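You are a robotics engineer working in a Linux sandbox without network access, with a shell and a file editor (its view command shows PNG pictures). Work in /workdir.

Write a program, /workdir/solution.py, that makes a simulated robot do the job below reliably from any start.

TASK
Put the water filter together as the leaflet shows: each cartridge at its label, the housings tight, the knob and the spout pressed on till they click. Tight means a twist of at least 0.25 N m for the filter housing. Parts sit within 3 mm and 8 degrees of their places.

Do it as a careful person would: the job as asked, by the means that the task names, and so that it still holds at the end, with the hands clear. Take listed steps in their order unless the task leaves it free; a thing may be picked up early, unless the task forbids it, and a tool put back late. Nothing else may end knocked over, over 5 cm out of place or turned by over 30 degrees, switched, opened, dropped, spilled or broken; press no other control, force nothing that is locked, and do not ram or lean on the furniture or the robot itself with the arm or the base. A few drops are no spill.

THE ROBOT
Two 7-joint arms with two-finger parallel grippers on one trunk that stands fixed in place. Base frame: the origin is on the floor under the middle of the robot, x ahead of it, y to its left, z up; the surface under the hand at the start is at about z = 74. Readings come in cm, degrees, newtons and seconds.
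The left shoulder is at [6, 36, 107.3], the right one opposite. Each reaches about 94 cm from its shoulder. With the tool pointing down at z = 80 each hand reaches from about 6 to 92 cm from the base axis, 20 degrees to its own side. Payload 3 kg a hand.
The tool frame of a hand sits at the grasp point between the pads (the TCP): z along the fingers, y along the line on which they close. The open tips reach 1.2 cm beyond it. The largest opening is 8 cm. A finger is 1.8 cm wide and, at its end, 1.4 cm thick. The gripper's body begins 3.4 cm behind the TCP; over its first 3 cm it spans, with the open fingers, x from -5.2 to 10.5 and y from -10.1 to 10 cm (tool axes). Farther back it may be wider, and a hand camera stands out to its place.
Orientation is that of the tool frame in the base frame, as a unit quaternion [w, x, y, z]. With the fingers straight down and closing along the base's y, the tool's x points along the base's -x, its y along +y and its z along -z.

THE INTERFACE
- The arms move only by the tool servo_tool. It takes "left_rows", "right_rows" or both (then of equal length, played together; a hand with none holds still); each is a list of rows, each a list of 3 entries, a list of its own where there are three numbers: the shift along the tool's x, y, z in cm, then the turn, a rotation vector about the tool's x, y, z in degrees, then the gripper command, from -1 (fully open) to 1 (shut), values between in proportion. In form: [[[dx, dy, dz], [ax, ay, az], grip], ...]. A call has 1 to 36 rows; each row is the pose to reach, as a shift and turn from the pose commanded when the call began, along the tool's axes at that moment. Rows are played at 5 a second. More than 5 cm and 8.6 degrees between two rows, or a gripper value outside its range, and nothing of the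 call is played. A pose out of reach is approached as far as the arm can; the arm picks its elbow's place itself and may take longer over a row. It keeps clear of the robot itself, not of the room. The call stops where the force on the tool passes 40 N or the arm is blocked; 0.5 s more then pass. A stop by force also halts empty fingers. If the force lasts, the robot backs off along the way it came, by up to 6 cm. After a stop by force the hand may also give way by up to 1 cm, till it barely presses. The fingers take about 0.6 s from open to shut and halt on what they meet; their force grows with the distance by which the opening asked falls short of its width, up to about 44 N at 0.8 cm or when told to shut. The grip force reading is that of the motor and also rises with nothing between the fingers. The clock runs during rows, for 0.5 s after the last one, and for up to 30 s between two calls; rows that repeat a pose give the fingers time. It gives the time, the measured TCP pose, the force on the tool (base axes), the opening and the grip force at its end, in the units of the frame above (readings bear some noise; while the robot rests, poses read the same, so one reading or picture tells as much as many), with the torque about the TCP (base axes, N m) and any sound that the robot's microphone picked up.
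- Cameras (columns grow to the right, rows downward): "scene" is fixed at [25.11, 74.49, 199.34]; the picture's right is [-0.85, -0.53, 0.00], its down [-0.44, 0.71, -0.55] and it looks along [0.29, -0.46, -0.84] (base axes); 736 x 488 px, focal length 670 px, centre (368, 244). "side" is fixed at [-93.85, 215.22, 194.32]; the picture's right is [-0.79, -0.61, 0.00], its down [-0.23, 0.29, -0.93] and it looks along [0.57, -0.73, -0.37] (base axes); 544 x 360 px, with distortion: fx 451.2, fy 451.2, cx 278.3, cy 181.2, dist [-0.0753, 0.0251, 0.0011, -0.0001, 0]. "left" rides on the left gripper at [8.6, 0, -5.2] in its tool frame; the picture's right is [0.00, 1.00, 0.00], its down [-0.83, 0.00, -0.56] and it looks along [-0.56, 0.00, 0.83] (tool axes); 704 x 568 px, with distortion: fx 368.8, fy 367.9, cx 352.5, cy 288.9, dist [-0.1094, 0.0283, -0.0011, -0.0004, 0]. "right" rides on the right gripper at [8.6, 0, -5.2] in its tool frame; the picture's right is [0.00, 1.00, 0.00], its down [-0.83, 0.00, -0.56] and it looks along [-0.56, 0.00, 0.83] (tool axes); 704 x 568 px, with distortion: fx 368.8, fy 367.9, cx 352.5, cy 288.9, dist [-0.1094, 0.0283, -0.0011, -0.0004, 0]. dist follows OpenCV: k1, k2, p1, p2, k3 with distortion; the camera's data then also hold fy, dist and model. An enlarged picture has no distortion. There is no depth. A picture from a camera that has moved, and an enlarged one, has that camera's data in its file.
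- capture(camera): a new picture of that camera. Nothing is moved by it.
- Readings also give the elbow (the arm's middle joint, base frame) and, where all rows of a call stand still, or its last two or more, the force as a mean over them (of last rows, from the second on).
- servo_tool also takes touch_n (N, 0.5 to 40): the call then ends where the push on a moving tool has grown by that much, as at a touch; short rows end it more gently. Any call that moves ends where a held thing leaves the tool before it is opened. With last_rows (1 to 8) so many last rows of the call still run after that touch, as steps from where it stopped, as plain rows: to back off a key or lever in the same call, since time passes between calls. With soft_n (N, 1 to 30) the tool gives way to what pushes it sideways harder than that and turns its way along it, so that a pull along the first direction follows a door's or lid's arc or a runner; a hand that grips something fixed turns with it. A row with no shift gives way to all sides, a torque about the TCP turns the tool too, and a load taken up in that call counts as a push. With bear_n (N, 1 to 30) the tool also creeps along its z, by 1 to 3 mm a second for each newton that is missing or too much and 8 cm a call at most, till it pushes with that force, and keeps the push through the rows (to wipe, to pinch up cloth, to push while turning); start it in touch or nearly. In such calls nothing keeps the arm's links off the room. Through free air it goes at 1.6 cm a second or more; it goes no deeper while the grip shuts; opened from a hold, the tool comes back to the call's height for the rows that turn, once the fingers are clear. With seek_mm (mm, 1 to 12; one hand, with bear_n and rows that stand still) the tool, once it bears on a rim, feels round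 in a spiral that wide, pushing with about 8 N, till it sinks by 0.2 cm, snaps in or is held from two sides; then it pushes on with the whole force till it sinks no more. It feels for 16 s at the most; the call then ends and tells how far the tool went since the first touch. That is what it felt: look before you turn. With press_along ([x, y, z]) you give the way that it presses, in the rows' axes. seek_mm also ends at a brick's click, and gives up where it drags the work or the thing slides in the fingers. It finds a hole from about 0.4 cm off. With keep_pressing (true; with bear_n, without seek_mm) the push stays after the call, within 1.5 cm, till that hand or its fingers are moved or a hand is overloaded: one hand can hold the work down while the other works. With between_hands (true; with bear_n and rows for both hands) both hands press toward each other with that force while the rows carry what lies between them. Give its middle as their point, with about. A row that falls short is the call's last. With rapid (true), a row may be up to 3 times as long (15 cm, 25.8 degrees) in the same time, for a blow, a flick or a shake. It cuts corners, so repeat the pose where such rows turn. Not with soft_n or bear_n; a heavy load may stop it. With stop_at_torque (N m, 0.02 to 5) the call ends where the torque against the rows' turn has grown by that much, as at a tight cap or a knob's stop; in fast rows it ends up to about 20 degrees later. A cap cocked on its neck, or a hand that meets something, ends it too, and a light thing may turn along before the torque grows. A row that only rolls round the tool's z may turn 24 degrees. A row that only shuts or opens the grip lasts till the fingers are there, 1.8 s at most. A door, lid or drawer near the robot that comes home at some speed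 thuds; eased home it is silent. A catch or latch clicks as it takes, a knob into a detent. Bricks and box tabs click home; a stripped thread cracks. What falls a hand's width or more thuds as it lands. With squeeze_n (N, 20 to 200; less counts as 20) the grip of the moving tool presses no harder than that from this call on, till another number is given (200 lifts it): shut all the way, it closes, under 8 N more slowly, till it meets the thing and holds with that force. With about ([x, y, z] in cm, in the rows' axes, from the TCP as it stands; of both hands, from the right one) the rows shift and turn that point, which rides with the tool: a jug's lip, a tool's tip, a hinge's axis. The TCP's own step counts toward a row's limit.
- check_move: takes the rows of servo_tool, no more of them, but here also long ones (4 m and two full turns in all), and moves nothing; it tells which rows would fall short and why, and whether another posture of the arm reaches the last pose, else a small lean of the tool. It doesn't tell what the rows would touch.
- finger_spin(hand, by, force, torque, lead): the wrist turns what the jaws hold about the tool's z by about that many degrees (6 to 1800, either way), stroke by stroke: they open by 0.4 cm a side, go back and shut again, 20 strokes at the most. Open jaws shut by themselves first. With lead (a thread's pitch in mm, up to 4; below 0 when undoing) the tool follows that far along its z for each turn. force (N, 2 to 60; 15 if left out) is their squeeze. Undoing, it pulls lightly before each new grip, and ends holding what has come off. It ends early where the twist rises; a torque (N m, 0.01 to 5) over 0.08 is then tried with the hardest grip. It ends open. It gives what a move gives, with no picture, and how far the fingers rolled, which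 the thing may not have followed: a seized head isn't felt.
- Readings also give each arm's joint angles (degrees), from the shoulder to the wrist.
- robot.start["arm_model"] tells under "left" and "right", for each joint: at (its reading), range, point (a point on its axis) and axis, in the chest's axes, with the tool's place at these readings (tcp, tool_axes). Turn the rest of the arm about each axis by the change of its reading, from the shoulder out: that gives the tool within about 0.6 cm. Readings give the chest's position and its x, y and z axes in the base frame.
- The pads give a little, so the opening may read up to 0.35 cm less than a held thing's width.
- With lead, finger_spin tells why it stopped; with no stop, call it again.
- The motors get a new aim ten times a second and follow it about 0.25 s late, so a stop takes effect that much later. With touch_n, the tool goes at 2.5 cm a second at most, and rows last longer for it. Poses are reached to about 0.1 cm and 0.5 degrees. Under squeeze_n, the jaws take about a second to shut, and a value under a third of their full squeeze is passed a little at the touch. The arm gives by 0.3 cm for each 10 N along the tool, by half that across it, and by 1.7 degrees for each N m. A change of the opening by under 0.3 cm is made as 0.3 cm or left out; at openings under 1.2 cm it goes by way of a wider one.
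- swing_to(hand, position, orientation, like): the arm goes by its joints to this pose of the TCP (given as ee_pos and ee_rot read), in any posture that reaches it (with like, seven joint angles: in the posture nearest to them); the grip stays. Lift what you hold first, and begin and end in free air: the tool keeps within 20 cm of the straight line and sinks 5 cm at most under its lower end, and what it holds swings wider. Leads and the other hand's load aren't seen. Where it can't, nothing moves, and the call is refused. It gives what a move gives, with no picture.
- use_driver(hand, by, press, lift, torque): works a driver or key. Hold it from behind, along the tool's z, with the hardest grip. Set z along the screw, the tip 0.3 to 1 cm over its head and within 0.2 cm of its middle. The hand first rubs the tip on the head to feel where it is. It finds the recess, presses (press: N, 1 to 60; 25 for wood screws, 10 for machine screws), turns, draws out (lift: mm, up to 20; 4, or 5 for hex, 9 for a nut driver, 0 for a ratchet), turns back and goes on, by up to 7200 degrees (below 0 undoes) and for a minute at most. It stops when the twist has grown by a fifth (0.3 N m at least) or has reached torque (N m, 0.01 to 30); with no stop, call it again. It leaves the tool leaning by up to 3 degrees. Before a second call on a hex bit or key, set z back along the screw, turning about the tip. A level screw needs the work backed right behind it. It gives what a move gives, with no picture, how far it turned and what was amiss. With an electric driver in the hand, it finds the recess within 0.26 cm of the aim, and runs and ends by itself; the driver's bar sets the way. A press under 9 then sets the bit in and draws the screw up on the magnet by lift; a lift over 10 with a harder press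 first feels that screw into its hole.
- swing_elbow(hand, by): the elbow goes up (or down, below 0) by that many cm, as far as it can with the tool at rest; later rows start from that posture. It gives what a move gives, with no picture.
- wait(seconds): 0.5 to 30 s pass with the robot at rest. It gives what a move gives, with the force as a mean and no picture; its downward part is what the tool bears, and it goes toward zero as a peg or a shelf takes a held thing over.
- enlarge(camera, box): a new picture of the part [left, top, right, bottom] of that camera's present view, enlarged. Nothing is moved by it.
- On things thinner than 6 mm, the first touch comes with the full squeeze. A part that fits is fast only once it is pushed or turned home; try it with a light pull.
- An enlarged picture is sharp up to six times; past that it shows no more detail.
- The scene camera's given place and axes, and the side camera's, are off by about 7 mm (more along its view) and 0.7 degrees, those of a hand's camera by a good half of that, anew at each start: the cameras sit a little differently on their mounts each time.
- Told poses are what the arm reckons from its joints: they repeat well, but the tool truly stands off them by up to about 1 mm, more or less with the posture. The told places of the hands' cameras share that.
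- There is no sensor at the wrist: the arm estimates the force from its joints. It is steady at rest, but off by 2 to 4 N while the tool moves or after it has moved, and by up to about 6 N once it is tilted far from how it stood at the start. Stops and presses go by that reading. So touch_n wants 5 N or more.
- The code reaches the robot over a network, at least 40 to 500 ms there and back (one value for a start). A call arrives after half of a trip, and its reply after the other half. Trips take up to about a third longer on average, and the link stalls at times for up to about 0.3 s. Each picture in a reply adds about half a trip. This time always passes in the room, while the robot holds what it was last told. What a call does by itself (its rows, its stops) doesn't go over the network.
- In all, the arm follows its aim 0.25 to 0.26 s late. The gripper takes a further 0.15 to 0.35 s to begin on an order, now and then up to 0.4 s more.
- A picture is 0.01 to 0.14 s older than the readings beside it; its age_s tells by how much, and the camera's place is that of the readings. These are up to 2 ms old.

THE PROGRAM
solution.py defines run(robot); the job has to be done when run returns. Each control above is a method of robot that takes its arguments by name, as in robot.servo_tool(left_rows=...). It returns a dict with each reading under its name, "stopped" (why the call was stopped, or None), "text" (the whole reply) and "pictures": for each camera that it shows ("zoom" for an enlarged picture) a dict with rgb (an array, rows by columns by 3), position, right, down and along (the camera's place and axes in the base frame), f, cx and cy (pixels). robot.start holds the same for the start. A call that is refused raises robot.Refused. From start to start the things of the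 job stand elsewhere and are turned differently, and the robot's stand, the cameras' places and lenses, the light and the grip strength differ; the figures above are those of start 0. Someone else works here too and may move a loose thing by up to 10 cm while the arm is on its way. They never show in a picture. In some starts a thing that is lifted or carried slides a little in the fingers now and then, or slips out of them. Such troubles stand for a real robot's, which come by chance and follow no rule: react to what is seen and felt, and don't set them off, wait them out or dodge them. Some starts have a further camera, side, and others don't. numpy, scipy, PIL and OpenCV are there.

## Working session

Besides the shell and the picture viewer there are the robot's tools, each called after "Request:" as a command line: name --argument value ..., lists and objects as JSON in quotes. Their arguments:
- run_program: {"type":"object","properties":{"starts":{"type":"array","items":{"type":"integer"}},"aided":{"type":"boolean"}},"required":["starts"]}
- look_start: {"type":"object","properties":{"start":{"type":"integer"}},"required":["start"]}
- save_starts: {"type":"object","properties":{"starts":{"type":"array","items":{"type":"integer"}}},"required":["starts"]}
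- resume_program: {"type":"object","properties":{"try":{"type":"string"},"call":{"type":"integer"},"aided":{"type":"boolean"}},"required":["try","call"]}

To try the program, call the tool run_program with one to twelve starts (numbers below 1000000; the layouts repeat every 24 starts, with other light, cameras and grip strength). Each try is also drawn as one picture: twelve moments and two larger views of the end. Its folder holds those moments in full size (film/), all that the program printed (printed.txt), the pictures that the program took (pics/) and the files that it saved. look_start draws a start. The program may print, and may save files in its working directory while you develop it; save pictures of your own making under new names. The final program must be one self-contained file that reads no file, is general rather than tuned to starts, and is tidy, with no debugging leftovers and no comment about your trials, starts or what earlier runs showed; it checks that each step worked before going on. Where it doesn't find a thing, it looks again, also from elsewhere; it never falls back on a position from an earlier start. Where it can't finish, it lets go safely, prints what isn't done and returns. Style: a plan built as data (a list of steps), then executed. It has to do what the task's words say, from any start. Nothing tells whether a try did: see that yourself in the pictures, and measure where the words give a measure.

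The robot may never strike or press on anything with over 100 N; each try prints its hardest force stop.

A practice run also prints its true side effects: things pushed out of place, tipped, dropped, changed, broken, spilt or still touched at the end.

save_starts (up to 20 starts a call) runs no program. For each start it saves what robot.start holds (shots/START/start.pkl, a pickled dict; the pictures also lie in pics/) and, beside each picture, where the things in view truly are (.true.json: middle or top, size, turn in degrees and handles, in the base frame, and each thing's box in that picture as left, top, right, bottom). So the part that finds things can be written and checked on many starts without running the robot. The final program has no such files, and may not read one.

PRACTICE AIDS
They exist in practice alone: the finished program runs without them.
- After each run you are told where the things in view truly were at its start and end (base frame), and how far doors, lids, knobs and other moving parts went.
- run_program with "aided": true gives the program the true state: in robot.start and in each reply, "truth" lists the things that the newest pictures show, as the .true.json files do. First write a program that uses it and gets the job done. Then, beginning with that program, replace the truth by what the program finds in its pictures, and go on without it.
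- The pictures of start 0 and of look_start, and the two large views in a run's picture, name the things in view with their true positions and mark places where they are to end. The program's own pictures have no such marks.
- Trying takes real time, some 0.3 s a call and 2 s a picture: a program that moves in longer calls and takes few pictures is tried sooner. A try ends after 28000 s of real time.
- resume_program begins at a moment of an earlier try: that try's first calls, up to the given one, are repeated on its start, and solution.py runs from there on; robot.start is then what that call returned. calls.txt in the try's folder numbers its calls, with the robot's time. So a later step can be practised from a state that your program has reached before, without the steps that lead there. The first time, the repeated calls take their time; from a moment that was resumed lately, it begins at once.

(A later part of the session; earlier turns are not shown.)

```bash
cd /workdir && wc -l src/*.py && cat build.sh && cat dev/ed.py
```

```text
   19 src/00_head.py
  130 src/10_geometry.py
  348 src/20_arm.py
  296 src/30_vision.py
   73 src/40_shapes.py
  242 src/50_parts.py
  171 src/60_scene.py
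  266 src/70_planning.py
  167 src/80_fitting.py
  314 src/90_job.py
 2026 total
#!/bin/bash
# usage: build.sh [dev tail files]
cd /workdir; cat src/*.py > lib.py; cat lib.py "$@" > solution.py
def sub(f, a, b, n=1):
    s=open(f).read(); assert s.count(a)>=1, (f,a); assert n!=1 or s.count(a)==1, (f,a,s.count(a)); open(f,'w').write(s.replace(a,b))
def cut(f, a, b, new):
    s=open(f).read(); i=s.index(a); j=s.index(b,i+1); open(f,'w').write(s[:i]+new+s[j:])
H='/workdir/src/00_head.py'; G='/workdir/src/10_geometry.py'; A='/workdir/src/20_arm.py'; V='/workdir/src/30_vision.py'; SH='/workdir/src/40_shapes.py'; P='/workdir/src/50_parts.py'; S='/workdir/src/60_scene.py'; N='/workdir/src/70_planning.py'; F='/workdir/src/80_fitting.py'; J='/workdir/src/90_job.py'
```

```bash
cd /workdir && cat src/00_head.py src/10_geometry.py src/20_arm.py
```

```text
"""Puts the three-stage water filter together as its leaflet shows.

The hand cameras are calibrated on the base's labels, the table is surveyed, and the steps of
PLAN are carried out in order. Each part is found, stood upright if need be, fitted and looked
at again. Lengths are in cm, angles in degrees and forces in N, all in the robot's base frame.
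"""
import re
from contextlib import suppress
from copy import copy
from dataclasses import dataclass
from functools import cached_property, partial
from itertools import groupby, islice, permutations, product
from typing import Callable, NamedTuple

import cv2
import numpy as np
from scipy.ndimage import gaussian_filter1d
from scipy.spatial.transform import Rotation


# ------------------------------------------------------------------------------------ geometry

X, Y, Z = np.eye(3)
DOWN = np.diag([-1.0, 1.0, -1.0])


class Setback(Exception):
    """A step did not go as planned; it may work after a new look."""


def length(v):
    return np.linalg.norm(v, axis=-1)


def unit(v):
    return v / np.maximum(length(v), 1e-9)[..., None]


def turn(vector):
    """The rotation matrix of a rotation vector."""
    return Rotation.from_rotvec(vector, degrees=True).as_matrix()


def turn_vector(matrix):
    return Rotation.from_matrix(matrix).as_rotvec(degrees=True)


def angle_between(a, b):
    return np.degrees(np.arctan2(length(np.cross(a, b)), np.sum(a * b, axis=-1)))


def swing(a, b):
    """The shortest rotation that takes direction a to direction b."""
    return turn(unit(np.cross(a, b) + 1e-8 * X) * angle_between(a, b))


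def heading(degrees):
    return np.array([np.cos(np.radians(degrees)), np.sin(np.radians(degrees)), 0.0])


def bearing(v):
    return np.degrees(np.arctan2(v[..., 1], v[..., 0]))


def wrap(degrees, middle=0.0):
    return (degrees - middle + 180) % 360 - 180 + middle


def lattice(*axes):
    return np.array(list(product(*axes)), float)


class Pose(NamedTuple):
    """A place p and axes R (its columns); both may be stacks."""
    p: np.ndarray
    R: np.ndarray

    def place(self, local):
        return self.p + np.asarray(local, float) @ self.R.T

    def local(self, points):
        return (points - self.p) @ self.R

    def times(self, other):
        return Pose(self.place(other.p), self.R @ other.R)

    def inverse(self):
        return Pose(-self.p @ self.R, self.R.T)

    def shifted(self, shift):
        return Pose(self.p + shift, self.R)

    def item(self, index):
        return Pose(self.p[index], self.R[index])

    def nudged(self, change):
        """Shifted and turned along its own axes by six numbers."""
        return self.times(Pose(change[:3], turn(change[3:6])))


def level(x, y, z, yaw=0.0):
    return Pose(np.array([x, y, z], float), turn(yaw * Z))


def stack(poses):
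    return Pose(np.array([pose.p for pose in poses]), np.array([pose.R for pose in poses]))


class Cylinder(NamedTuple):
    centre: np.ndarray
    axis: np.ndarray
    radius: float
    half: float

    def moved(self, pose):
        return Cylinder(pose.place(self.centre), pose.R @ self.axis, self.radius, self.half)

    def distance(self, points):
        offset = points - self.centre
        along = offset @ self.axis
        side = np.sqrt(np.maximum((offset ** 2).sum(-1) - along ** 2, 0)) - self.radius
        end = np.abs(along) - self.half
        return np.hypot(np.maximum(side, 0), np.maximum(end, 0)) + np.minimum(np.maximum(side, end), 0)


class Box(NamedTuple):
    pose: Pose
    half: tuple

    def moved(self, pose):
        return Box(pose.times(self.pose), self.half)

    def distance(self, points):
        out = np.abs(self.pose.local(points)) - self.half
        return length(np.maximum(out, 0)) + np.minimum(out.max(-1), 0)


def block(low, high):
    low, high = np.array(low, float), np.array(high, float)
    return Box(level(*(low + high) / 2), (high - low) / 2)


def post(foot, radius, height):
    return Cylinder(np.array(foot, float) + height / 2 * Z, Z, radius, height / 2)


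def rod(start, end, radius):
    return Cylinder((start + end) / 2, unit(end - start), radius, length(end - start) / 2)


# ---------------------------------------------------------------------------------------- arms

FULL_OPENING = 8.0
TIP = 1.2
CAMERA_PLACE = np.array([8.6, 0.0, -5.2])
CAMERA_LEAN = 34.2
REST_POSTURE = [0, -47, 0, 158, 0, 69, 0]
EASY_LOW = (-180, -180, -180, 38, -125, 6, -360)        # within these the elbow and the wrist stay bent
EASY_HIGH = (180, 180, 180, 180, 125, 180, 360)


def finger_balls(opening):
    """Both fingers as balls (x, y, z, radius) in the tool's axes; a radius includes its margin."""
    balls = []
    for z, x, side, share in product(np.linspace(TIP, -3.4, 7), (-0.9, 0, 0.9), (-1, 1), (0, 0.5, 1)):
        thickness = np.interp(-z, (0.9, 2.5), (1.5, 2.7))
        balls.append((x, side * (opening / 2 + share * thickness), z, 0.08 if z > -1 else 0.25))
    return np.array(balls)


def body_balls():
    """The gripper's body, its camera and the wrist's last link."""
    across = np.linspace(-9.5, 9.5, 13)
    return np.vstack([
        lattice((-1.3, 0, 1.3), across, (-4.2,), (1.3,)),
        lattice((-1.2, 1.2), across * 0.93, (-6.2, -9.2), (2.1,)),
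        lattice((-4.6,), (-1.2, 0, 1.2), (-4.7, -6.2, -7.6), (1.3,)),
        lattice((8.7, 10.1), (-0.7, 0.7), (-6.0, -7.4), (1.6,)),
        [(7, 0, -7.8, 1.6), (5, 0, -8.8, 1.6)],
        lattice((0,), (-6.5, 6.5), (-12.5,), (4.2,)),
        lattice((0,), (0,), (-13, -17, -21, -25), (5.5,)),
    ])


BODY_BALLS = body_balls()


def twist_of(R):
    """The tool's turn about the vertical, counted from fingers down with the camera behind."""
    quaternion = Rotation.from_matrix(R @ DOWN).as_quat()
    return np.degrees(2 * np.arctan2(quaternion[..., 2], quaternion[..., 3]))


def tool_axes(twist, pitch=0.0):
    """Fingers down, turned by twist, their tips swung away from the camera's side by pitch."""
    return turn(twist * Z) @ turn(-pitch * Y) @ DOWN


def viewpoint(target, distance, twist, slant):
    """The tool's pose from which its camera sees target, slanted from the vertical along twist."""
    R = tool_axes(twist, slant - CAMERA_LEAN)
    return Pose(target - R @ (CAMERA_PLACE + distance * turn(-CAMERA_LEAN * Y) @ Z), R)


class Chain:
    """An arm's kinematics, for many poses at once. The left arm mirrors the right one."""

    def __init__(self, start, name):
        self.side = 1 if name == "left" else -1
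        model = start["arm_model"][name]
        chest = Pose(np.array(start["chest position"]), np.array(start["chest axes"]).T)
        self.at = np.array(model["at"])
        self.low, self.high = np.array(model["range"]).T
        self.points = chest.place(model["point"])
        self.axes = unit(np.array(model["axis"]) @ chest.R.T)
        self.tool = chest.times(Pose(np.array(model["tcp"]), np.array(model["tool_axes"]).T))

    def forward(self, angles):
        """The joints' places and axes and the tool's pose."""
        R, shift = np.tile(np.eye(3), (len(angles), 1, 1)), np.zeros((len(angles), 3))
        points, axes = [], []
        for point, axis, change in zip(self.points, self.axes, (angles - self.at).T):
            points.append(R @ point + shift)
            axes.append(R @ axis)
            R = R @ turn(np.outer(change, axis))
            shift = points[-1] - R @ point
        return np.stack(points, 1), np.stack(axes, 1), Pose(R @ self.tool.p + shift, R @ self.tool.R)

    def twist(self, pose):
        """The pose's twist, on the side of the full turn that the last joint can reach."""
        return wrap(twist_of(pose.R), bearing(pose.p - self.points[0]) - 45 * self.side)

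    def nearer(self, angles, poses, weights):
        """The angles after one least-squares step toward a stack of poses, and how far off they were before."""
        points, axes, tool = self.forward(angles)
        error = np.hstack([(poses.p - tool.p) / 30, np.radians(turn_vector(poses.R @ tool.R.transpose(0, 2, 1)))])
        columns = np.concatenate([np.cross(axes, tool.p[:, None] - points) / 30, axes], 2) * weights[:, None]
        normal = columns.transpose(0, 2, 1) @ columns + 1e-3 * np.eye(6)
        change = np.degrees((columns @ np.linalg.solve(normal, error[..., None]))[..., 0]) * weights
        change *= np.minimum(1, 25 / (np.abs(change).max(1, keepdims=True) + 1e-9))
        return np.clip(angles + change, self.low, self.high), length(error)

    def solve(self, poses):
        """For a stack of poses: the joints' angles with the elbow up, and the room left in the joints."""
        facing = bearing(poses.p - self.points[0])
        angles = np.tile([0.0, 25, 0, 110, 0, 45, 0], (len(facing), 1))
        angles[:, 0], angles[:, 6] = -self.side * facing, self.side * (self.twist(poses) - facing)
        for _ in range(16):
            angles, error = self.nearer(angles, poses, np.array([1, 1, 0.15, 1, 1, 1, 1]))
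        room = np.minimum(angles - np.maximum(self.low, EASY_LOW), np.minimum(self.high, EASY_HIGH) - angles)
        return angles, np.where(error < 0.01, room.min(1), -1.0)

    def follow(self, angles, poses):
        """The angles at each of these poses, as the arm comes to them one by one with the least turning."""
        found = [np.array([angles])]
        for pose in poses:
            half_way = self.nearer(found[-1], stack([pose]), np.ones(7))[0]
            found.append(self.nearer(half_way, stack([pose]), np.ones(7))[0])
        return np.vstack(found[1:])

    def balls(self, angles):
        """Forearm and wrist as balls in the base frame, the elbow's first: their centres (poses x balls x 3) and radii."""
        points, axes, _ = self.forward(angles)
        elbow, wrist, across = points[:, 3], points[:, 5], axes[:, 5]
        centres = [wrist + share * (elbow - wrist) for share in (1, 0.8, 0.6, 0.4, 0.2, 0)]
        centres += [wrist + side * 6.5 * across + share * (elbow - wrist) for side in (-1, 1) for share in (0, 0.2)]
        return np.stack(centres, 1), np.array([11.5, 8.5, 7.5, 7, 6.5, 6.5, 6, 5.5, 6, 5.5])


def clearances(centres, radii, solids):
    """The gap between each set of balls and each solid (sets x solids), counted up to a few cm."""
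    middle = centres.mean(1)
    extent = (length(centres - middle[:, None]) + radii).max(1)
    gaps = np.full((len(centres), len(solids)), 5.0)
    for k, solid in enumerate(solids):
        near = solid.distance(middle) < extent + 3
        if near.any():
            gaps[near, k] = (solid.distance(centres[near]) - radii).min(1)
    return gaps


def carried(poses, balls):
    """Balls that ride with the tool, at each of its poses."""
    return poses.p[:, None] + balls[:, :3] @ poses.R.transpose(0, 2, 1), balls[:, 3]


def tip_depth(R):
    """How high the tool stands over a floor that its fingertips just clear."""
    return np.abs(R[2]) @ (0.9, 0, TIP) + 0.12


def way_up(R):
    """The way up that keeps a thing midway between the fingers."""
    return unit(Z - R[..., 2:, 1] * R[..., 1])


class Arm:
    """One arm: its readings, its moves and its camera."""

    def __init__(self, robot, name):
        self.robot, self.name = robot, name
        self.chain = Chain(robot.start, name)
        self.side = self.chain.side
        self.reply = robot.start
        self.opening = FULL_OPENING
        self.held = self.source = None
        self.mount = np.zeros(6)
        self.white = None
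        self.clicked = False
        self.shunned = []

    def read(self, what):
        return self.reply[f"{self.name}_{what}"]

    @property
    def pose(self):
        w, x, y, z = self.read("ee_rot")
        return Pose(np.array(self.read("ee_pos")), Rotation.from_quat([x, y, z, w]).as_matrix())

    @property
    def width(self):
        return self.read("gripper_width")

    @property
    def lost_hold(self):
        return "left the tool" in (self.reply["stopped"] or "")

    def order(self, control, **arguments):
        try:
            self.reply = getattr(self.robot, control)(**arguments)
        except self.robot.Refused as refusal:
            raise Setback(f"the {self.name} arm refused a move: {refusal}") from None
        self.clicked |= bool(re.search("heard.*(click|snap)", self.reply["text"]))

    def rows(self, poses):
        """The poses as rows; their turns count on past half a turn."""
        here, grip, rows, last = self.pose, float(np.clip(1 - self.opening / 4, -1, 1)), [], np.zeros(3)
        for pose in poses:
            vector = turn_vector(here.R.T @ pose.R)
            last = min(vector, vector - 360 * unit(vector), key=lambda option: length(option - last))
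            rows.append([here.local(pose.p).tolist(), last.tolist(), grip])
        return {f"{self.name}_rows": rows}

    def play(self, poses, **options):
        """Plays poses as rows; tells whether the last one was reached without a stop."""
        for _ in range(len(poses) // 36 + 6):
            self.order("servo_tool", **self.rows(poses[:36]), **options)
            if self.lost_hold and not self.held:
                # A seal's light hold may be told as lost when it is not; a picture decides that later.
                poses = poses[length(stack(poses[:36]).p - self.pose.p).argmin():]
            elif self.reply["stopped"] or "out of reach" in self.reply["text"]:
                break
            elif not (poses := poses[36:]):
                return True
        return False

    def between(self, start, goal, step, sweep):
        """Poses from start to goal; twist and lean change evenly, the way the wrist can go."""
        twists = [self.chain.twist(pose) for pose in (start, goal)]
        if length(turn_vector(start.R.T @ goal.R)) < 20:
            twists[1] = wrap(twists[1], twists[0])
        leans = [turn_vector(pose.R @ tool_axes(twist).T) for pose, twist in zip((start, goal), twists)]
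        turning = np.hypot(twists[1] - twists[0], 1.2 * length(leans[1] - leans[0]))
        count = int(np.ceil(max(length(goal.p - start.p) / step, turning / sweep, 1)))
        return [Pose(start.p + share * (goal.p - start.p),
                     turn(leans[0] + share * (leans[1] - leans[0])) @ tool_axes(np.interp(share, (0, 1), twists)))
                for share in np.arange(1, count + 1) / count]

    def along(self, way, step, sweep):
        return [pose for start, goal in zip(way, way[1:]) for pose in self.between(start, goal, step, sweep)]

    def line(self, goal, step=2.0, **options):
        return self.play(self.between(self.pose, goal, step, 6) + [goal], **options)

    def settle(self, goal):
        """Takes out what is left between the tool and its goal."""
        for _ in range(3):
            if length(self.pose.p - goal.p) > 0.055 or length(turn_vector(goal.R.T @ self.pose.R)) > 0.4:
                self.line(goal)

    def grip(self, opening, **options):
        self.opening = opening
        self.play([self.pose], **options)

    def look(self):
        height, width = self.robot.start["pictures"][self.name]["rgb"].shape[:2]
        return View(self.robot.enlarge(camera=self.name, box=[0, 0, width, height])["pictures"]["zoom"], self)

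    def pause(self, seconds=0.5):
        self.order("wait", seconds=seconds)

    def reaches(self, way):
        """Asks the robot whether it can follow these poses from where it stands."""
        poses = self.along([self.pose] + way, 25, 30)
        return len(poses) <= 36 and "hand would fall short" not in self.robot.check_move(**self.rows(poses))["text"]

    def gaps(self, poses, solids, opening):
        """For a stack of poses: the gaps of the fingers and of the rest, and the joints' room."""
        angles, room = self.chain.solve(poses)
        fingers = clearances(*carried(poses, finger_balls(opening)), solids)
        rest = np.minimum(clearances(*carried(poses, BODY_BALLS), solids), clearances(*self.chain.balls(angles), solids))
        return fingers, rest, room

    def strain(self, poses, solids, opening, rises=(0,)):
        """How awkward each of a stack of poses is, and the way up from it; infinite for what can't be done."""
        cost = (angle_between(poses.R[:, :, 2], -Z) / 45) ** 2
        for pose in self.shunned:
            cost += 8 * ramp(length(turn_vector(poses.R @ pose.R.T)), 40, 10) * (length(poses.p - pose.p) < 8)
        for rise in rises:
            live = np.flatnonzero(cost < np.inf)
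            if len(live):
                some = Pose(poses.p[live] + rise * way_up(poses.R[live]), poses.R[live])
                fingers, rest, room = self.gaps(some, solids, opening)
                tight = 2 * ramp(fingers, 0.7, 0) ** 2 + 3 * ramp(rest, 2.5, 0) ** 2
                cost[live] += np.where((np.minimum(fingers, rest).min(1) < 0) | (room < 4), np.inf,
                                       (tight.sum(1) + 4 * ramp(room, 30, 4) ** 2) / len(rises))
        return cost

    def route(self, start, goal, solids):
        """The lowest free way up, across and down, if need be by way of a place nearer the robot."""
        def slack(poses):
            poses = stack(poses)
            fingers, rest, room = self.gaps(poses, solids, max(self.width, self.opening))
            load = clearances(*carried(poses, self.held.balls), solids) if self.held else fingers
            return np.where(room < 0, -9, np.minimum(np.minimum(fingers, load) - 1.2, rest - 0.7).min(1))

        allowed = np.minimum(slack([start, goal]) - 0.25, 0)
        if allowed[1] < -8:
            return None
        floor = min(start.p[2], goal.p[2])
        for least, detour, rise in product((0, max(allowed.min(), -0.9)), (None, 0.75, 0.55), (0, 3, 6, 10, 14, 19, 25, 32)):
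            over = [Pose(np.append(pose.p[:2], max(pose.p[2], floor + rise)), pose.R) for pose in (start, goal)]
            middle = []
            if detour:
                hub = (over[0].p + over[1].p) / 2 * (1, 0.7, 1)
                hub[0] = max(detour * hub[0], 42)
                middle = [Pose(hub, start.R), Pose(hub, goal.R)]
            legs = [[start, over[0]], [over[0], *middle, over[1]], [over[1], goal]]
            limits = (allowed[0] if allowed[0] > -8 else -99, least, allowed[1])
            if all(slack(self.along(legs[k], 2.0, 8)).min() >= limits[k] for k in (1, 0, 2)):
                return [over[0], *middle, over[1], goal]
        return None

    def travel(self, goal, solids, step=4.0):
        """Goes to goal through free air, and halts wherever the elbow has to be brought back up."""
        self.straighten(solids)
        way = self.route(self.pose, goal, solids)
        if way is None or not self.reaches(way):
            self.shunned.append(goal)
            raise Setback(f"the {self.name} hand has no free way to {goal.p.round()}")
        poses = self.along([self.pose] + way, step, 7.5)
        while poses:
            strays = self.strays(self.chain.follow(self.read("joint angles"), poses[:30]), solids)
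            count = max(np.append(strays > 1, True).argmax(), 2)
            piece, poses = poses[:count], poses[count:]
            if not self.play(piece + piece[-1:]):
                if not self.lost_hold:
                    self.shunned.append(goal)
                raise Setback(f"the {self.name} hand was stopped on its way: {self.reply['stopped']}")
            self.straighten(solids)

    def strays(self, angles, solids):
        """How far the elbow is from its planned place at these angles, as a share of what the room there allows."""
        planned, radii = self.chain.balls(self.chain.solve(self.chain.forward(angles)[2])[0])
        allowed = np.clip(clearances(planned, radii, solids).min(1), 1.5, 5)
        return length(self.chain.balls(angles)[0] - planned)[:, 0] / allowed

    def swing_to(self, pose, angles):
        x, y, z, w = Rotation.from_matrix(pose.R).as_quat()
        self.order("swing_to", hand=self.name, position=pose.p.tolist(), orientation=[w, x, y, z], like=list(angles))

    def straighten(self, solids):
        """Brings the elbow back up, with the tool at rest, where it has strayed aside."""
        now, planned = np.array(self.read("joint angles")), self.chain.solve(stack([self.pose]))[0][0]
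        if self.strays(now[None], solids)[0] > 0.6:
            with suppress(Setback):
                if length(self.chain.forward((now + planned)[None] / 2)[2].p[0] - self.pose.p) < 1:
                    self.swing_to(self.pose, planned)
                else:
                    self.order("swing_elbow", hand=self.name, by=10)

    def unwind(self):
        """Rolls the tool about its own z till its last joint is back in the middle of its turn."""
        change = self.side * self.read("joint angles")[6]
        rolls = np.linspace(0, change, int(abs(change) / 15) + 2)
        self.play([self.pose.nudged(np.array([0, 0, 0, 0, 0, roll])) for roll in [*rolls[1:], change]])

    def park(self, solids):
        place = Pose(np.array([36.0, self.side * 38, 108]), DOWN)
        if length(self.pose.p - place.p) > 1:
            with suppress(Setback):
                self.travel(place, solids)
            if length(self.pose.p - place.p) > 15:
                raise Setback(f"the {self.name} hand can't be drawn back")
            if length(self.pose.p - place.p) > 1 or np.abs(np.subtract(self.read("joint angles"), REST_POSTURE)).max() > 40:
                self.swing_to(place, REST_POSTURE)
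```

```bash
cd /workdir && cat src/30_vision.py src/40_shapes.py
```

```text
# -------------------------------------------------------------------------------------- vision

TO_TONES = np.float32([[1, 0, 0], [-1, -1, 1], [0, 1, 0]])
FIXED = 1e-3
MOUNT_SPREAD = (0.3, 0.3, 0.6, 0.3, 0.3, 0.3)


BLUE, GREEN, YELLOW, RED, BLACK, WHITE, GLASS, PALE, WOOD, PINE, TINTED, NOT_PINE = range(12)


def ramp(value, zero, one):
    return np.clip((value - zero) / (one - zero), 0, 1)


def colour_shares(tones):
    """How far tones are each of the colours above, from 0 to 1."""
    red, blue, light = np.moveaxis(tones, -1, 0)
    wood = ramp(red - blue, 0.25, 0.55)
    is_blue = ramp(blue - red, 0.05, 0.35) * ramp(blue, -0.05, 0.1)
    green = ramp(-red, 0.12, 0.3) * ramp(-blue, 0.05, 0.2)
    yellow = ramp(-blue - 1.5 * red, 0.15, 0.4) * ramp(-blue, 0.45, 0.65)
    pale = (1 - wood) * (1 - is_blue) * (1 - green)
    white = pale * ramp(red - blue, 0.35, 0.2) * ramp(light, -1.1, -0.6)
    glass = ramp(red - blue, 0.55, 0.35) * (1 - green) * ramp(-light, 0.2, 0.5)
    pine = wood * ramp(-red - blue, 0.01, 0.08) * ramp(red / (0.01 + abs(blue)), 0.9, 0.75) * (1 - yellow)
    is_red = ramp(red + blue, 0.17, 0.35) * ramp(red, 0.3, 0.5)
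    return is_blue, green, yellow, is_red, pale * ramp(-light, 1.0, 1.4), white, glass, pale, wood, pine, 1 - white, 1 - pine


class View:
    """One undistorted picture of a hand's camera.

    Its tones are log red over green, log blue over green and log green, against the white of
    the camera's first picture.
    """

    def __init__(self, picture, arm):
        left, _, right = np.linalg.svd(np.array([picture["right"], picture["down"], picture["along"]]).T)
        self.told, self.arm, self.tool = Pose(np.array(picture["position"]), left @ right), arm, arm.pose
        self.focal, self.middle = picture["f"], np.array([picture["cx"], picture["cy"]]) - 0.5
        self.rgb = cv2.GaussianBlur(picture["rgb"].astype(np.float32), (0, 0), 0.6) + 5
        self.size = np.array(self.rgb.shape[1::-1])
        self.update()
        if arm.white is None:
            logs = np.log(self.rgb).reshape(-1, 3)
            arm.white = np.median(logs[np.argsort(logs[:, 2])[int(0.96 * len(logs)):int(0.99 * len(logs))]], 0)
        self.open = np.ones(self.rgb.shape[:2], np.uint8)
        fingers = finger_balls(arm.width)[:, :3] * (1.25, 1, 1)
        for side, (low, high) in product((-1, 1), ((-1.2, 2), (-4, -1))):
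            piece = fingers[(side * fingers[:, 1] > 0) & (low < fingers[:, 2]) & (fingers[:, 2] < high)]
            self.cover(arm.pose.place(piece), 0.2)
        self.cover(arm.pose.place(lattice((-2, 2.2), (-10, 10), (-3.4,))), 0.1)

    def update(self):
        self.pose = self.told.nudged(self.arm.mount)

    def project(self, points):
        local = self.pose.local(points)
        return local[..., :2] * (self.focal / np.maximum(local[..., 2:], 0.5)) + self.middle

    def cover(self, points, margin):
        """Sets aside the pixels in and round the outline of these points."""
        if len(points):
            hull = cv2.convexHull(np.clip(self.project(points), -2e4, 2e4).astype(np.int32))
            scale = self.focal / length(points - self.pose.p).mean()
            cv2.fillConvexPoly(self.open, hull, 0)
            cv2.polylines(self.open, [hull], True, 0, max(1, int(2 * margin * scale)))

    def without(self, bodies):
        """The same picture with these sets of points set aside."""
        view = copy(self)
        view.shares, view.open = self.shares, self.open.copy()
        for points in bodies:
            if (self.pose.local(points)[:, 2] > 1).all():
                view.cover(points, 0.15)
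        return view

    def shows(self, pixels):
        index = np.clip(pixels + 0.5, 0, self.size - 1).astype(int)
        return (np.abs(pixels - self.size / 2) < self.size / 2 - 4).all(-1) & (self.open[index[..., 1], index[..., 0]] > 0)

    def colours(self, pixels):
        flat = pixels.reshape(-1, 2).astype(np.float32)
        grid = np.resize(flat, (len(flat) // 512 + 1, 512, 2))
        colours = cv2.remap(self.rgb, grid, None, cv2.INTER_LINEAR, borderMode=cv2.BORDER_REPLICATE)
        return colours.reshape(-1, 3)[:len(flat)].reshape(*pixels.shape[:-1], 3)

    def tones(self, points):
        """The tones at these points, and which of them are in sight."""
        pixels = self.project(points)
        return (np.log(self.colours(pixels)) - self.arm.white) @ TO_TONES, self.shows(pixels)

    @cached_property
    def shares(self):
        tones = (np.log(self.rgb) - self.arm.white) @ TO_TONES
        return np.stack([(255 * share).astype(np.uint8) for share in colour_shares(tones)], -1)

    def shades(self, points, colours):
        """How far these points show the colours asked for, and which of them are in sight."""
        pixels = self.project(points)
        index = np.clip(pixels + 0.5, 0, self.size - 1).astype(int)
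        return self.shares[index[..., 1], index[..., 0], colours] / 255, self.shows(pixels)

    def edges(self, points, tangents, reach):
        """The nearest strong edge across each outline point, averaged along its tangent's length.

        Gives its offset in cm, the direction of that offset, and its strength (0 for none).
        """
        sight = points - self.pose.p
        across = unit(np.cross(sight, tangents))
        pixels = self.project(points)
        scale = self.project(points + 0.01 * across) - pixels
        run = self.project(points + tangents) - pixels
        normal = unit(np.stack([-run[:, 1], run[:, 0]], 1))
        scale = (scale * normal).sum(1) / 0.01
        span = max(reach * np.abs(scale).mean(), 1.5)
        blur = max(span / 5, 0.7, self.focal / 900)
        steps = np.arange(-24, 25) * (span + 2 * blur) / 24
        line = pixels[:, None] + normal[:, None] * steps[:, None]
        colours = self.colours(line + np.linspace(-1, 1, 5)[:, None, None, None] * run[:, None]).mean(0)
        tones = colours / colours.mean(1, keepdims=True) @ TO_TONES * (1, 1, 0.45)
        pitch = steps[1] - steps[0]
        slope = length(gaussian_filter1d(tones, blur / pitch, axis=1, order=1, mode="nearest")) * blur / pitch * 2.5
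        peaks = (slope[:, 1:-1] > slope[:, :-2]) & (slope[:, 1:-1] >= slope[:, 2:]) & (np.abs(steps[1:-1]) <= span)
        best = (slope[:, 1:-1] * peaks * np.exp(-0.5 * (steps[1:-1] / span) ** 2)).argmax(1) + 1
        before, top, after = (slope[np.arange(len(best)), best + k] for k in (-1, 0, 1))
        offset = steps[best] + pitch * np.clip(0.5 * (before - after) / np.minimum(before - 2 * top + after, -1e-9), -1, 1)
        return offset / scale, across, top * peaks.any(1)


def unhidden(points, eye, solids):
    """Which points have a free line of sight to the eye."""
    ray = points[:, None] + unit(eye - points)[:, None] * np.geomspace(0.3, 16, 16)[:, None]
    free = np.ones(len(points), bool)
    for solid in solids:
        if len(points) and solid.distance(ray[0, 8]) < 22:
            free &= solid.distance(ray).min(1) > 0
    return free


def fit_outline(pose, outline, views, spread, reaches, solids=(), hub=None, calibrate=False):
    """Moves a pose till the outline lies on the pictures' edges.

    outline(eye) gives points and tangents in the pose's axes; spread tells how far the pose may
    be off along and about them, or those of hub. With calibrate, the camera's mount is corrected
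    as well. Gives the pose and the share of the outline in sight that lies on edges.
    """
    hub = hub or pose
    inner = hub.inverse().times(pose)
    spread = np.concatenate([spread, MOUNT_SPREAD if calibrate else []])
    change, share = np.zeros(len(spread)), 0.0
    if calibrate:
        change[6:] = views[0].arm.mount
    for reach in reaches:
        now, rows, offsets, weights, noises = hub.nudged(change).times(inner), [], [], [], []
        for view in views:
            points, tangents = outline(now.local(view.pose.p))
            points, tangents = now.place(points), tangents @ now.R.T
            keep = view.shows(view.project(points)) & unhidden(points, view.pose.p, solids)
            if keep.sum() < 4:
                continue
            points = points[keep]
            offset, across, strength = view.edges(points, tangents[keep], reach)
            row = [across @ hub.R, np.radians(np.cross(points - hub.nudged(change).p, across)) @ hub.R]
            if calibrate:
                row += [-across @ view.pose.R, -np.radians(np.cross(points - view.pose.p, across)) @ view.pose.R]
            rows.append(np.hstack(row))
            offsets.append(offset)
            weights.append(ramp(strength, 0.03, 0.15))
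            noises.append(np.hypot(max(reach / 4, 0.03), 0.4 * length(points - view.pose.p) / view.focal))
        if not rows:
            return now, 0.0
        rows, offsets, weights, noises = (np.concatenate(each) for each in (rows, offsets, weights, noises))
        step = np.zeros(len(spread))
        for _ in range(6):
            misfit = (offsets - rows @ step) / noises
            trust = weights / (1 + misfit ** 2) ** 1.5 / noises ** 2 / 3
            step = np.linalg.solve(rows.T @ (rows * trust[:, None]) + np.diag(spread ** -2.0),
                                   rows.T @ (trust * offsets) - change / spread ** 2)
        change += step
        share = (weights * (np.abs(misfit) < 2)).sum() / (len(weights) + 8)
        if calibrate:
            views[0].arm.mount = change[6:].copy()
            for view in views:
                view.update()
    return hub.nudged(change).times(inner), share


def centre_camera(arm, views):
    """Shifts the camera's mount sideways till the two pads show where they are."""
    points, tangents = join([segment((0.9, y, -0.3), (0.9, y, 0.8), 6) for y in np.array([-1, 1]) * (arm.width / 2 + 0.95)])
    for reach in (0.35, 0.2):
        shifts = []
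        for view in views:
            offset, across, _ = view.edges(view.tool.place(points), tangents @ view.tool.R.T, reach)
            shifts.append((offset / (across @ view.pose.R[:, 0])).reshape(2, -1))
        arm.mount[0] -= np.median(np.hstack(shifts), 1).mean()
        for view in views:
            view.update()


def join(pieces):
    return tuple(np.concatenate(each) for each in zip(*pieces))


def segment(start, end, count):
    start, end = np.array(start, float), np.array(end, float)
    return start + np.outer((np.arange(count) + 0.5) / count, end - start), np.tile((end - start) / count, (count, 1))


def spokes(count):
    angles = np.arange(count) * 2 * np.pi / count
    return np.stack([np.cos(angles), np.sin(angles), 0 * angles], 1)


def rim(eye, centre, radius, half=0, count=32):
    """A level circle: all of it, its half that faces the eye (1) or the other half (-1)."""
    out = spokes(count)
    points = centre + radius * out
    keep = half * (out * unit(eye - points)).sum(1) >= 0
    return points[keep], 0.08 * radius * np.cross(Z, out)[keep]


def flanks(eye, centre, radius, low, high, count):
    """The two straight edges of an upright cylinder's outline."""
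    toward = (eye - centre) * (1, 1, 0)
    if length(toward) < radius + 1.5:
        return np.zeros((0, 3)), np.zeros((0, 3))
    apart = np.degrees(np.arccos(radius / length(toward)))
    feet = [centre + radius * heading(bearing(toward) + side * apart) for side in (-1, 1)]
    return join([segment(foot + low * Z, foot + high * Z, count) for foot in feet])


class Skin(NamedTuple):
    """Points on and round a thing, with the way each faces, the colour it shows and its weight."""
    points: np.ndarray
    normals: np.ndarray
    colours: np.ndarray
    weights: np.ndarray


def patch(points, normals, colour, weight):
    points = np.array(points, float).reshape(-1, 3)
    return points, np.broadcast_to(normals, points.shape), np.full(len(points), colour), np.full(len(points), weight / len(points))


def band(radius, heights, colour, weight):
    return patch([radius * spokes(12) + z * Z for z in heights], np.tile(spokes(12), (len(heights), 1)), colour, weight)


def face(z, radii, colour, weight):
    return patch([radius * spokes(12) + z * Z for radius in radii], np.sign(z) * Z, colour, weight)


def skin_of(*patches):
    return Skin(*join(patches))


def likeness(poses, skin, views):
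    """For a stack of poses: the share of the skin that shows its colours, and in how many views it is seen."""
    axes = poses.R.transpose(0, 2, 1)
    points, normals = poses.p[:, None] + skin.points @ axes, skin.normals @ axes
    total, looks = np.zeros((2, len(points)))
    for view in views:
        facing = np.maximum((normals @ unit(view.pose.p - poses.p)[..., None])[..., 0], 0) * skin.weights
        facing /= facing.sum(1, keepdims=True) + 1e-9
        shares, seen = view.shades(points, skin.colours)
        total += (facing * seen * shares).sum(1)
        looks += (facing * seen).sum(1)
    return total / (looks + 0.15), looks


def climb(pose, rate, spread, rounds=9):
    """The pose near this one that rate(poses) puts highest, by ever narrower sampling; and its rating."""
    draws = np.random.default_rng(0).normal(size=(rounds, 60, 6)) * spread
    for narrowing, changes in zip(np.geomspace(1, 0.15, rounds), draws):
        changes = narrowing * changes
        ratings = rate(Pose(pose.place(changes[:, :3]), pose.R @ turn(changes[:, 3:])))
        pose = pose.nudged(changes[np.argsort(ratings)[-7:]].mean(0))
    return pose, rate(stack([pose]))[0]


def best_of(findings):
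    """The best of several poses, each given with its rating."""
    return max(findings, key=lambda found: found[1])


def spot(skin, views, places, yaws):
    """The level pose, near one of these places and yaws, at which a skin matches best; and its likeness."""
    def rate(poses):
        return likeness(poses, skin, views)[0]

    ratings = np.array([rate(Pose(places, turn(yaw * Z)[None])) for yaw in yaws])
    spread = (1, 1, 0, 0, 0, 3 if len(yaws) > 1 else 0)
    return best_of(climb(level(*places[ratings[k].argmax()], yaws[k]), rate, spread) for k in np.argsort(ratings.max(1))[-3:])


# ---------------------------------------------------------------------------- what stands about

TABLE = 74.0
BOARD_TOP = TABLE + 1.2
PEG_SHOULDER = TABLE + 2.1
BASE_TOP = TABLE + 3.5

# The base's axes: x along it toward the spout's end, y away from the labels, z from its top.
NECKS = [np.array([x, 0.0, 0.0]) for x in (-12.0, -3.5, 5.0)]
LABELS = [neck - 4.7 * Y for neck in NECKS]
STEM = np.array([12.5, 3.6, 0.0])
SOCKET = np.array([12.5, -2.8, 0.0])
HOLDER = np.array([7.5, -2.1, 0.0])
SLOPE = np.array([0.0, 9.6, 26.5])


@dataclass(eq=False)
class Shape:
    """How a thing looks and what room it takes, in its own axes."""
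    name: str
    skin: Skin
    outline: Callable
    solids: list


def frame(half_x, half_y, step=2.5):
    """Points along the sides of a level rectangle."""
    xs, ys = (np.linspace(-half, half, int(2 * half / step) + 2) for half in (half_x, half_y))
    return np.vstack([lattice(xs, (-half_y, half_y), (0,)), lattice((-half_x, half_x), ys[1:-1], (0,))])


def rectangle(middle, half_x, half_y, step):
    corners = np.array([(-1, -1, 0), (1, -1, 0), (1, 1, 0), (-1, 1, 0)]) * (half_x, half_y, 0) + middle
    return join([segment(corners[k - 1], corners[k], round(2 * (half_y, half_x)[k % 2] / step) + 2) for k in range(4)])


def board(name, solids):
    skin = skin_of(patch([frame(11.2, 9.2), frame(11.2, 9.2) * 0.8], Z, PINE, 1), patch(frame(13, 11), Z, NOT_PINE, 0.6))
    return Shape(name, skin, lambda eye: rectangle(0, 12, 10, 1), [block((-12, -10, -1.2), (12, 10, 0)), *solids])


ROOM = Shape(
    "room",
    skin_of(*[patch(np.vstack([lattice(np.arange(-55, -3, 3), side * np.array([0.7, 2]), (0,)),
                               lattice(side * np.array([-0.7, -2]), np.r_[3:30:2, 92:115:2], (0,))]), Z, colour, 1)
              for side, colour in ((1, WOOD), (-1, PALE))]),
    lambda eye: join([segment(-55 * X, 0 * X, 40), segment(0 * Y, 118 * Y, 80)]),
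    [block((-82, -9, -50), (9, 200, 0)), block((0.8, -9, -50), (50, 200, 200)), block((-150, -50, -50), (9, -0.8, 200))])

LEAFLET = Shape(
    "leaflet",
    skin_of(patch([x * X + 0.04 * SLOPE for x in np.linspace(-20.3, 20.3, 15)], Z, WHITE, 1),
            patch(lattice(np.linspace(-20, 20, 15), (-0.8, -2), (0,)), Z, WOOD, 0.7),
            *[patch([side * x * X + share * SLOPE for side in (-1, 1) for share in np.arange(0.03, 0.4, 0.05)], Z, colour, 0.6)
              for x, colour in ((19, WHITE), (20.5, WHITE), (22, TINTED))]),
    lambda eye: join([segment(-21 * X, 21 * X, 40), *[segment(x * X, x * X + SLOPE, 20) for x in (-21, 21)]]),
    [block((-21, 0, 0), (21, length(SLOPE), 0)).moved(Pose(foot * Y, swing(Y, SLOPE * (1, side, 1))))
     for foot, side in ((0, 1), (2 * SLOPE[1], -1))] + [block((-21, 4.8, 0), (21, 14.4, 13))])

BASE = Shape(
    "base",
    skin_of(patch(frame(15.3, 5.9), Z, WHITE, 1), patch(frame(17, 7.5), Z, TINTED, 0.6),
            patch(lattice(np.linspace(-14, 9, 12), (-3.3,), (0,)), Z, WHITE, 0.3),
            patch([label + (x, y, 0) for label in LABELS for x in (-3.1, 0, 3.1) for y in (-0.6, 0.6)], Z, TINTED, 0.5),
            patch(frame(19, 10) - 3.5 * Z, Z, WOOD, 0.5)),
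    lambda eye: join([rectangle(label, 3.5, 0.89, 0.55) for label in LABELS]),
    [block((-16, -6.5, -3.5), (16, 6.5, 0)), post(STEM, 0.4, 1.6), post(SOCKET, 1.08, 2.2),
     *[post(neck, radius, height) for neck in NECKS for radius, height in ((2.33, 1.3), (0.5, 2.8))]])

SEAL_BOARD = board("seal board", [post((x, -5, 0), *size) for x in (-8.5, 0, 8.5) for size in ((2.72, 0.9), (2.2, 1.25))])
SPOUT_BOARD = board("spout board", [post(HOLDER, 1.1, 3.5)])
```

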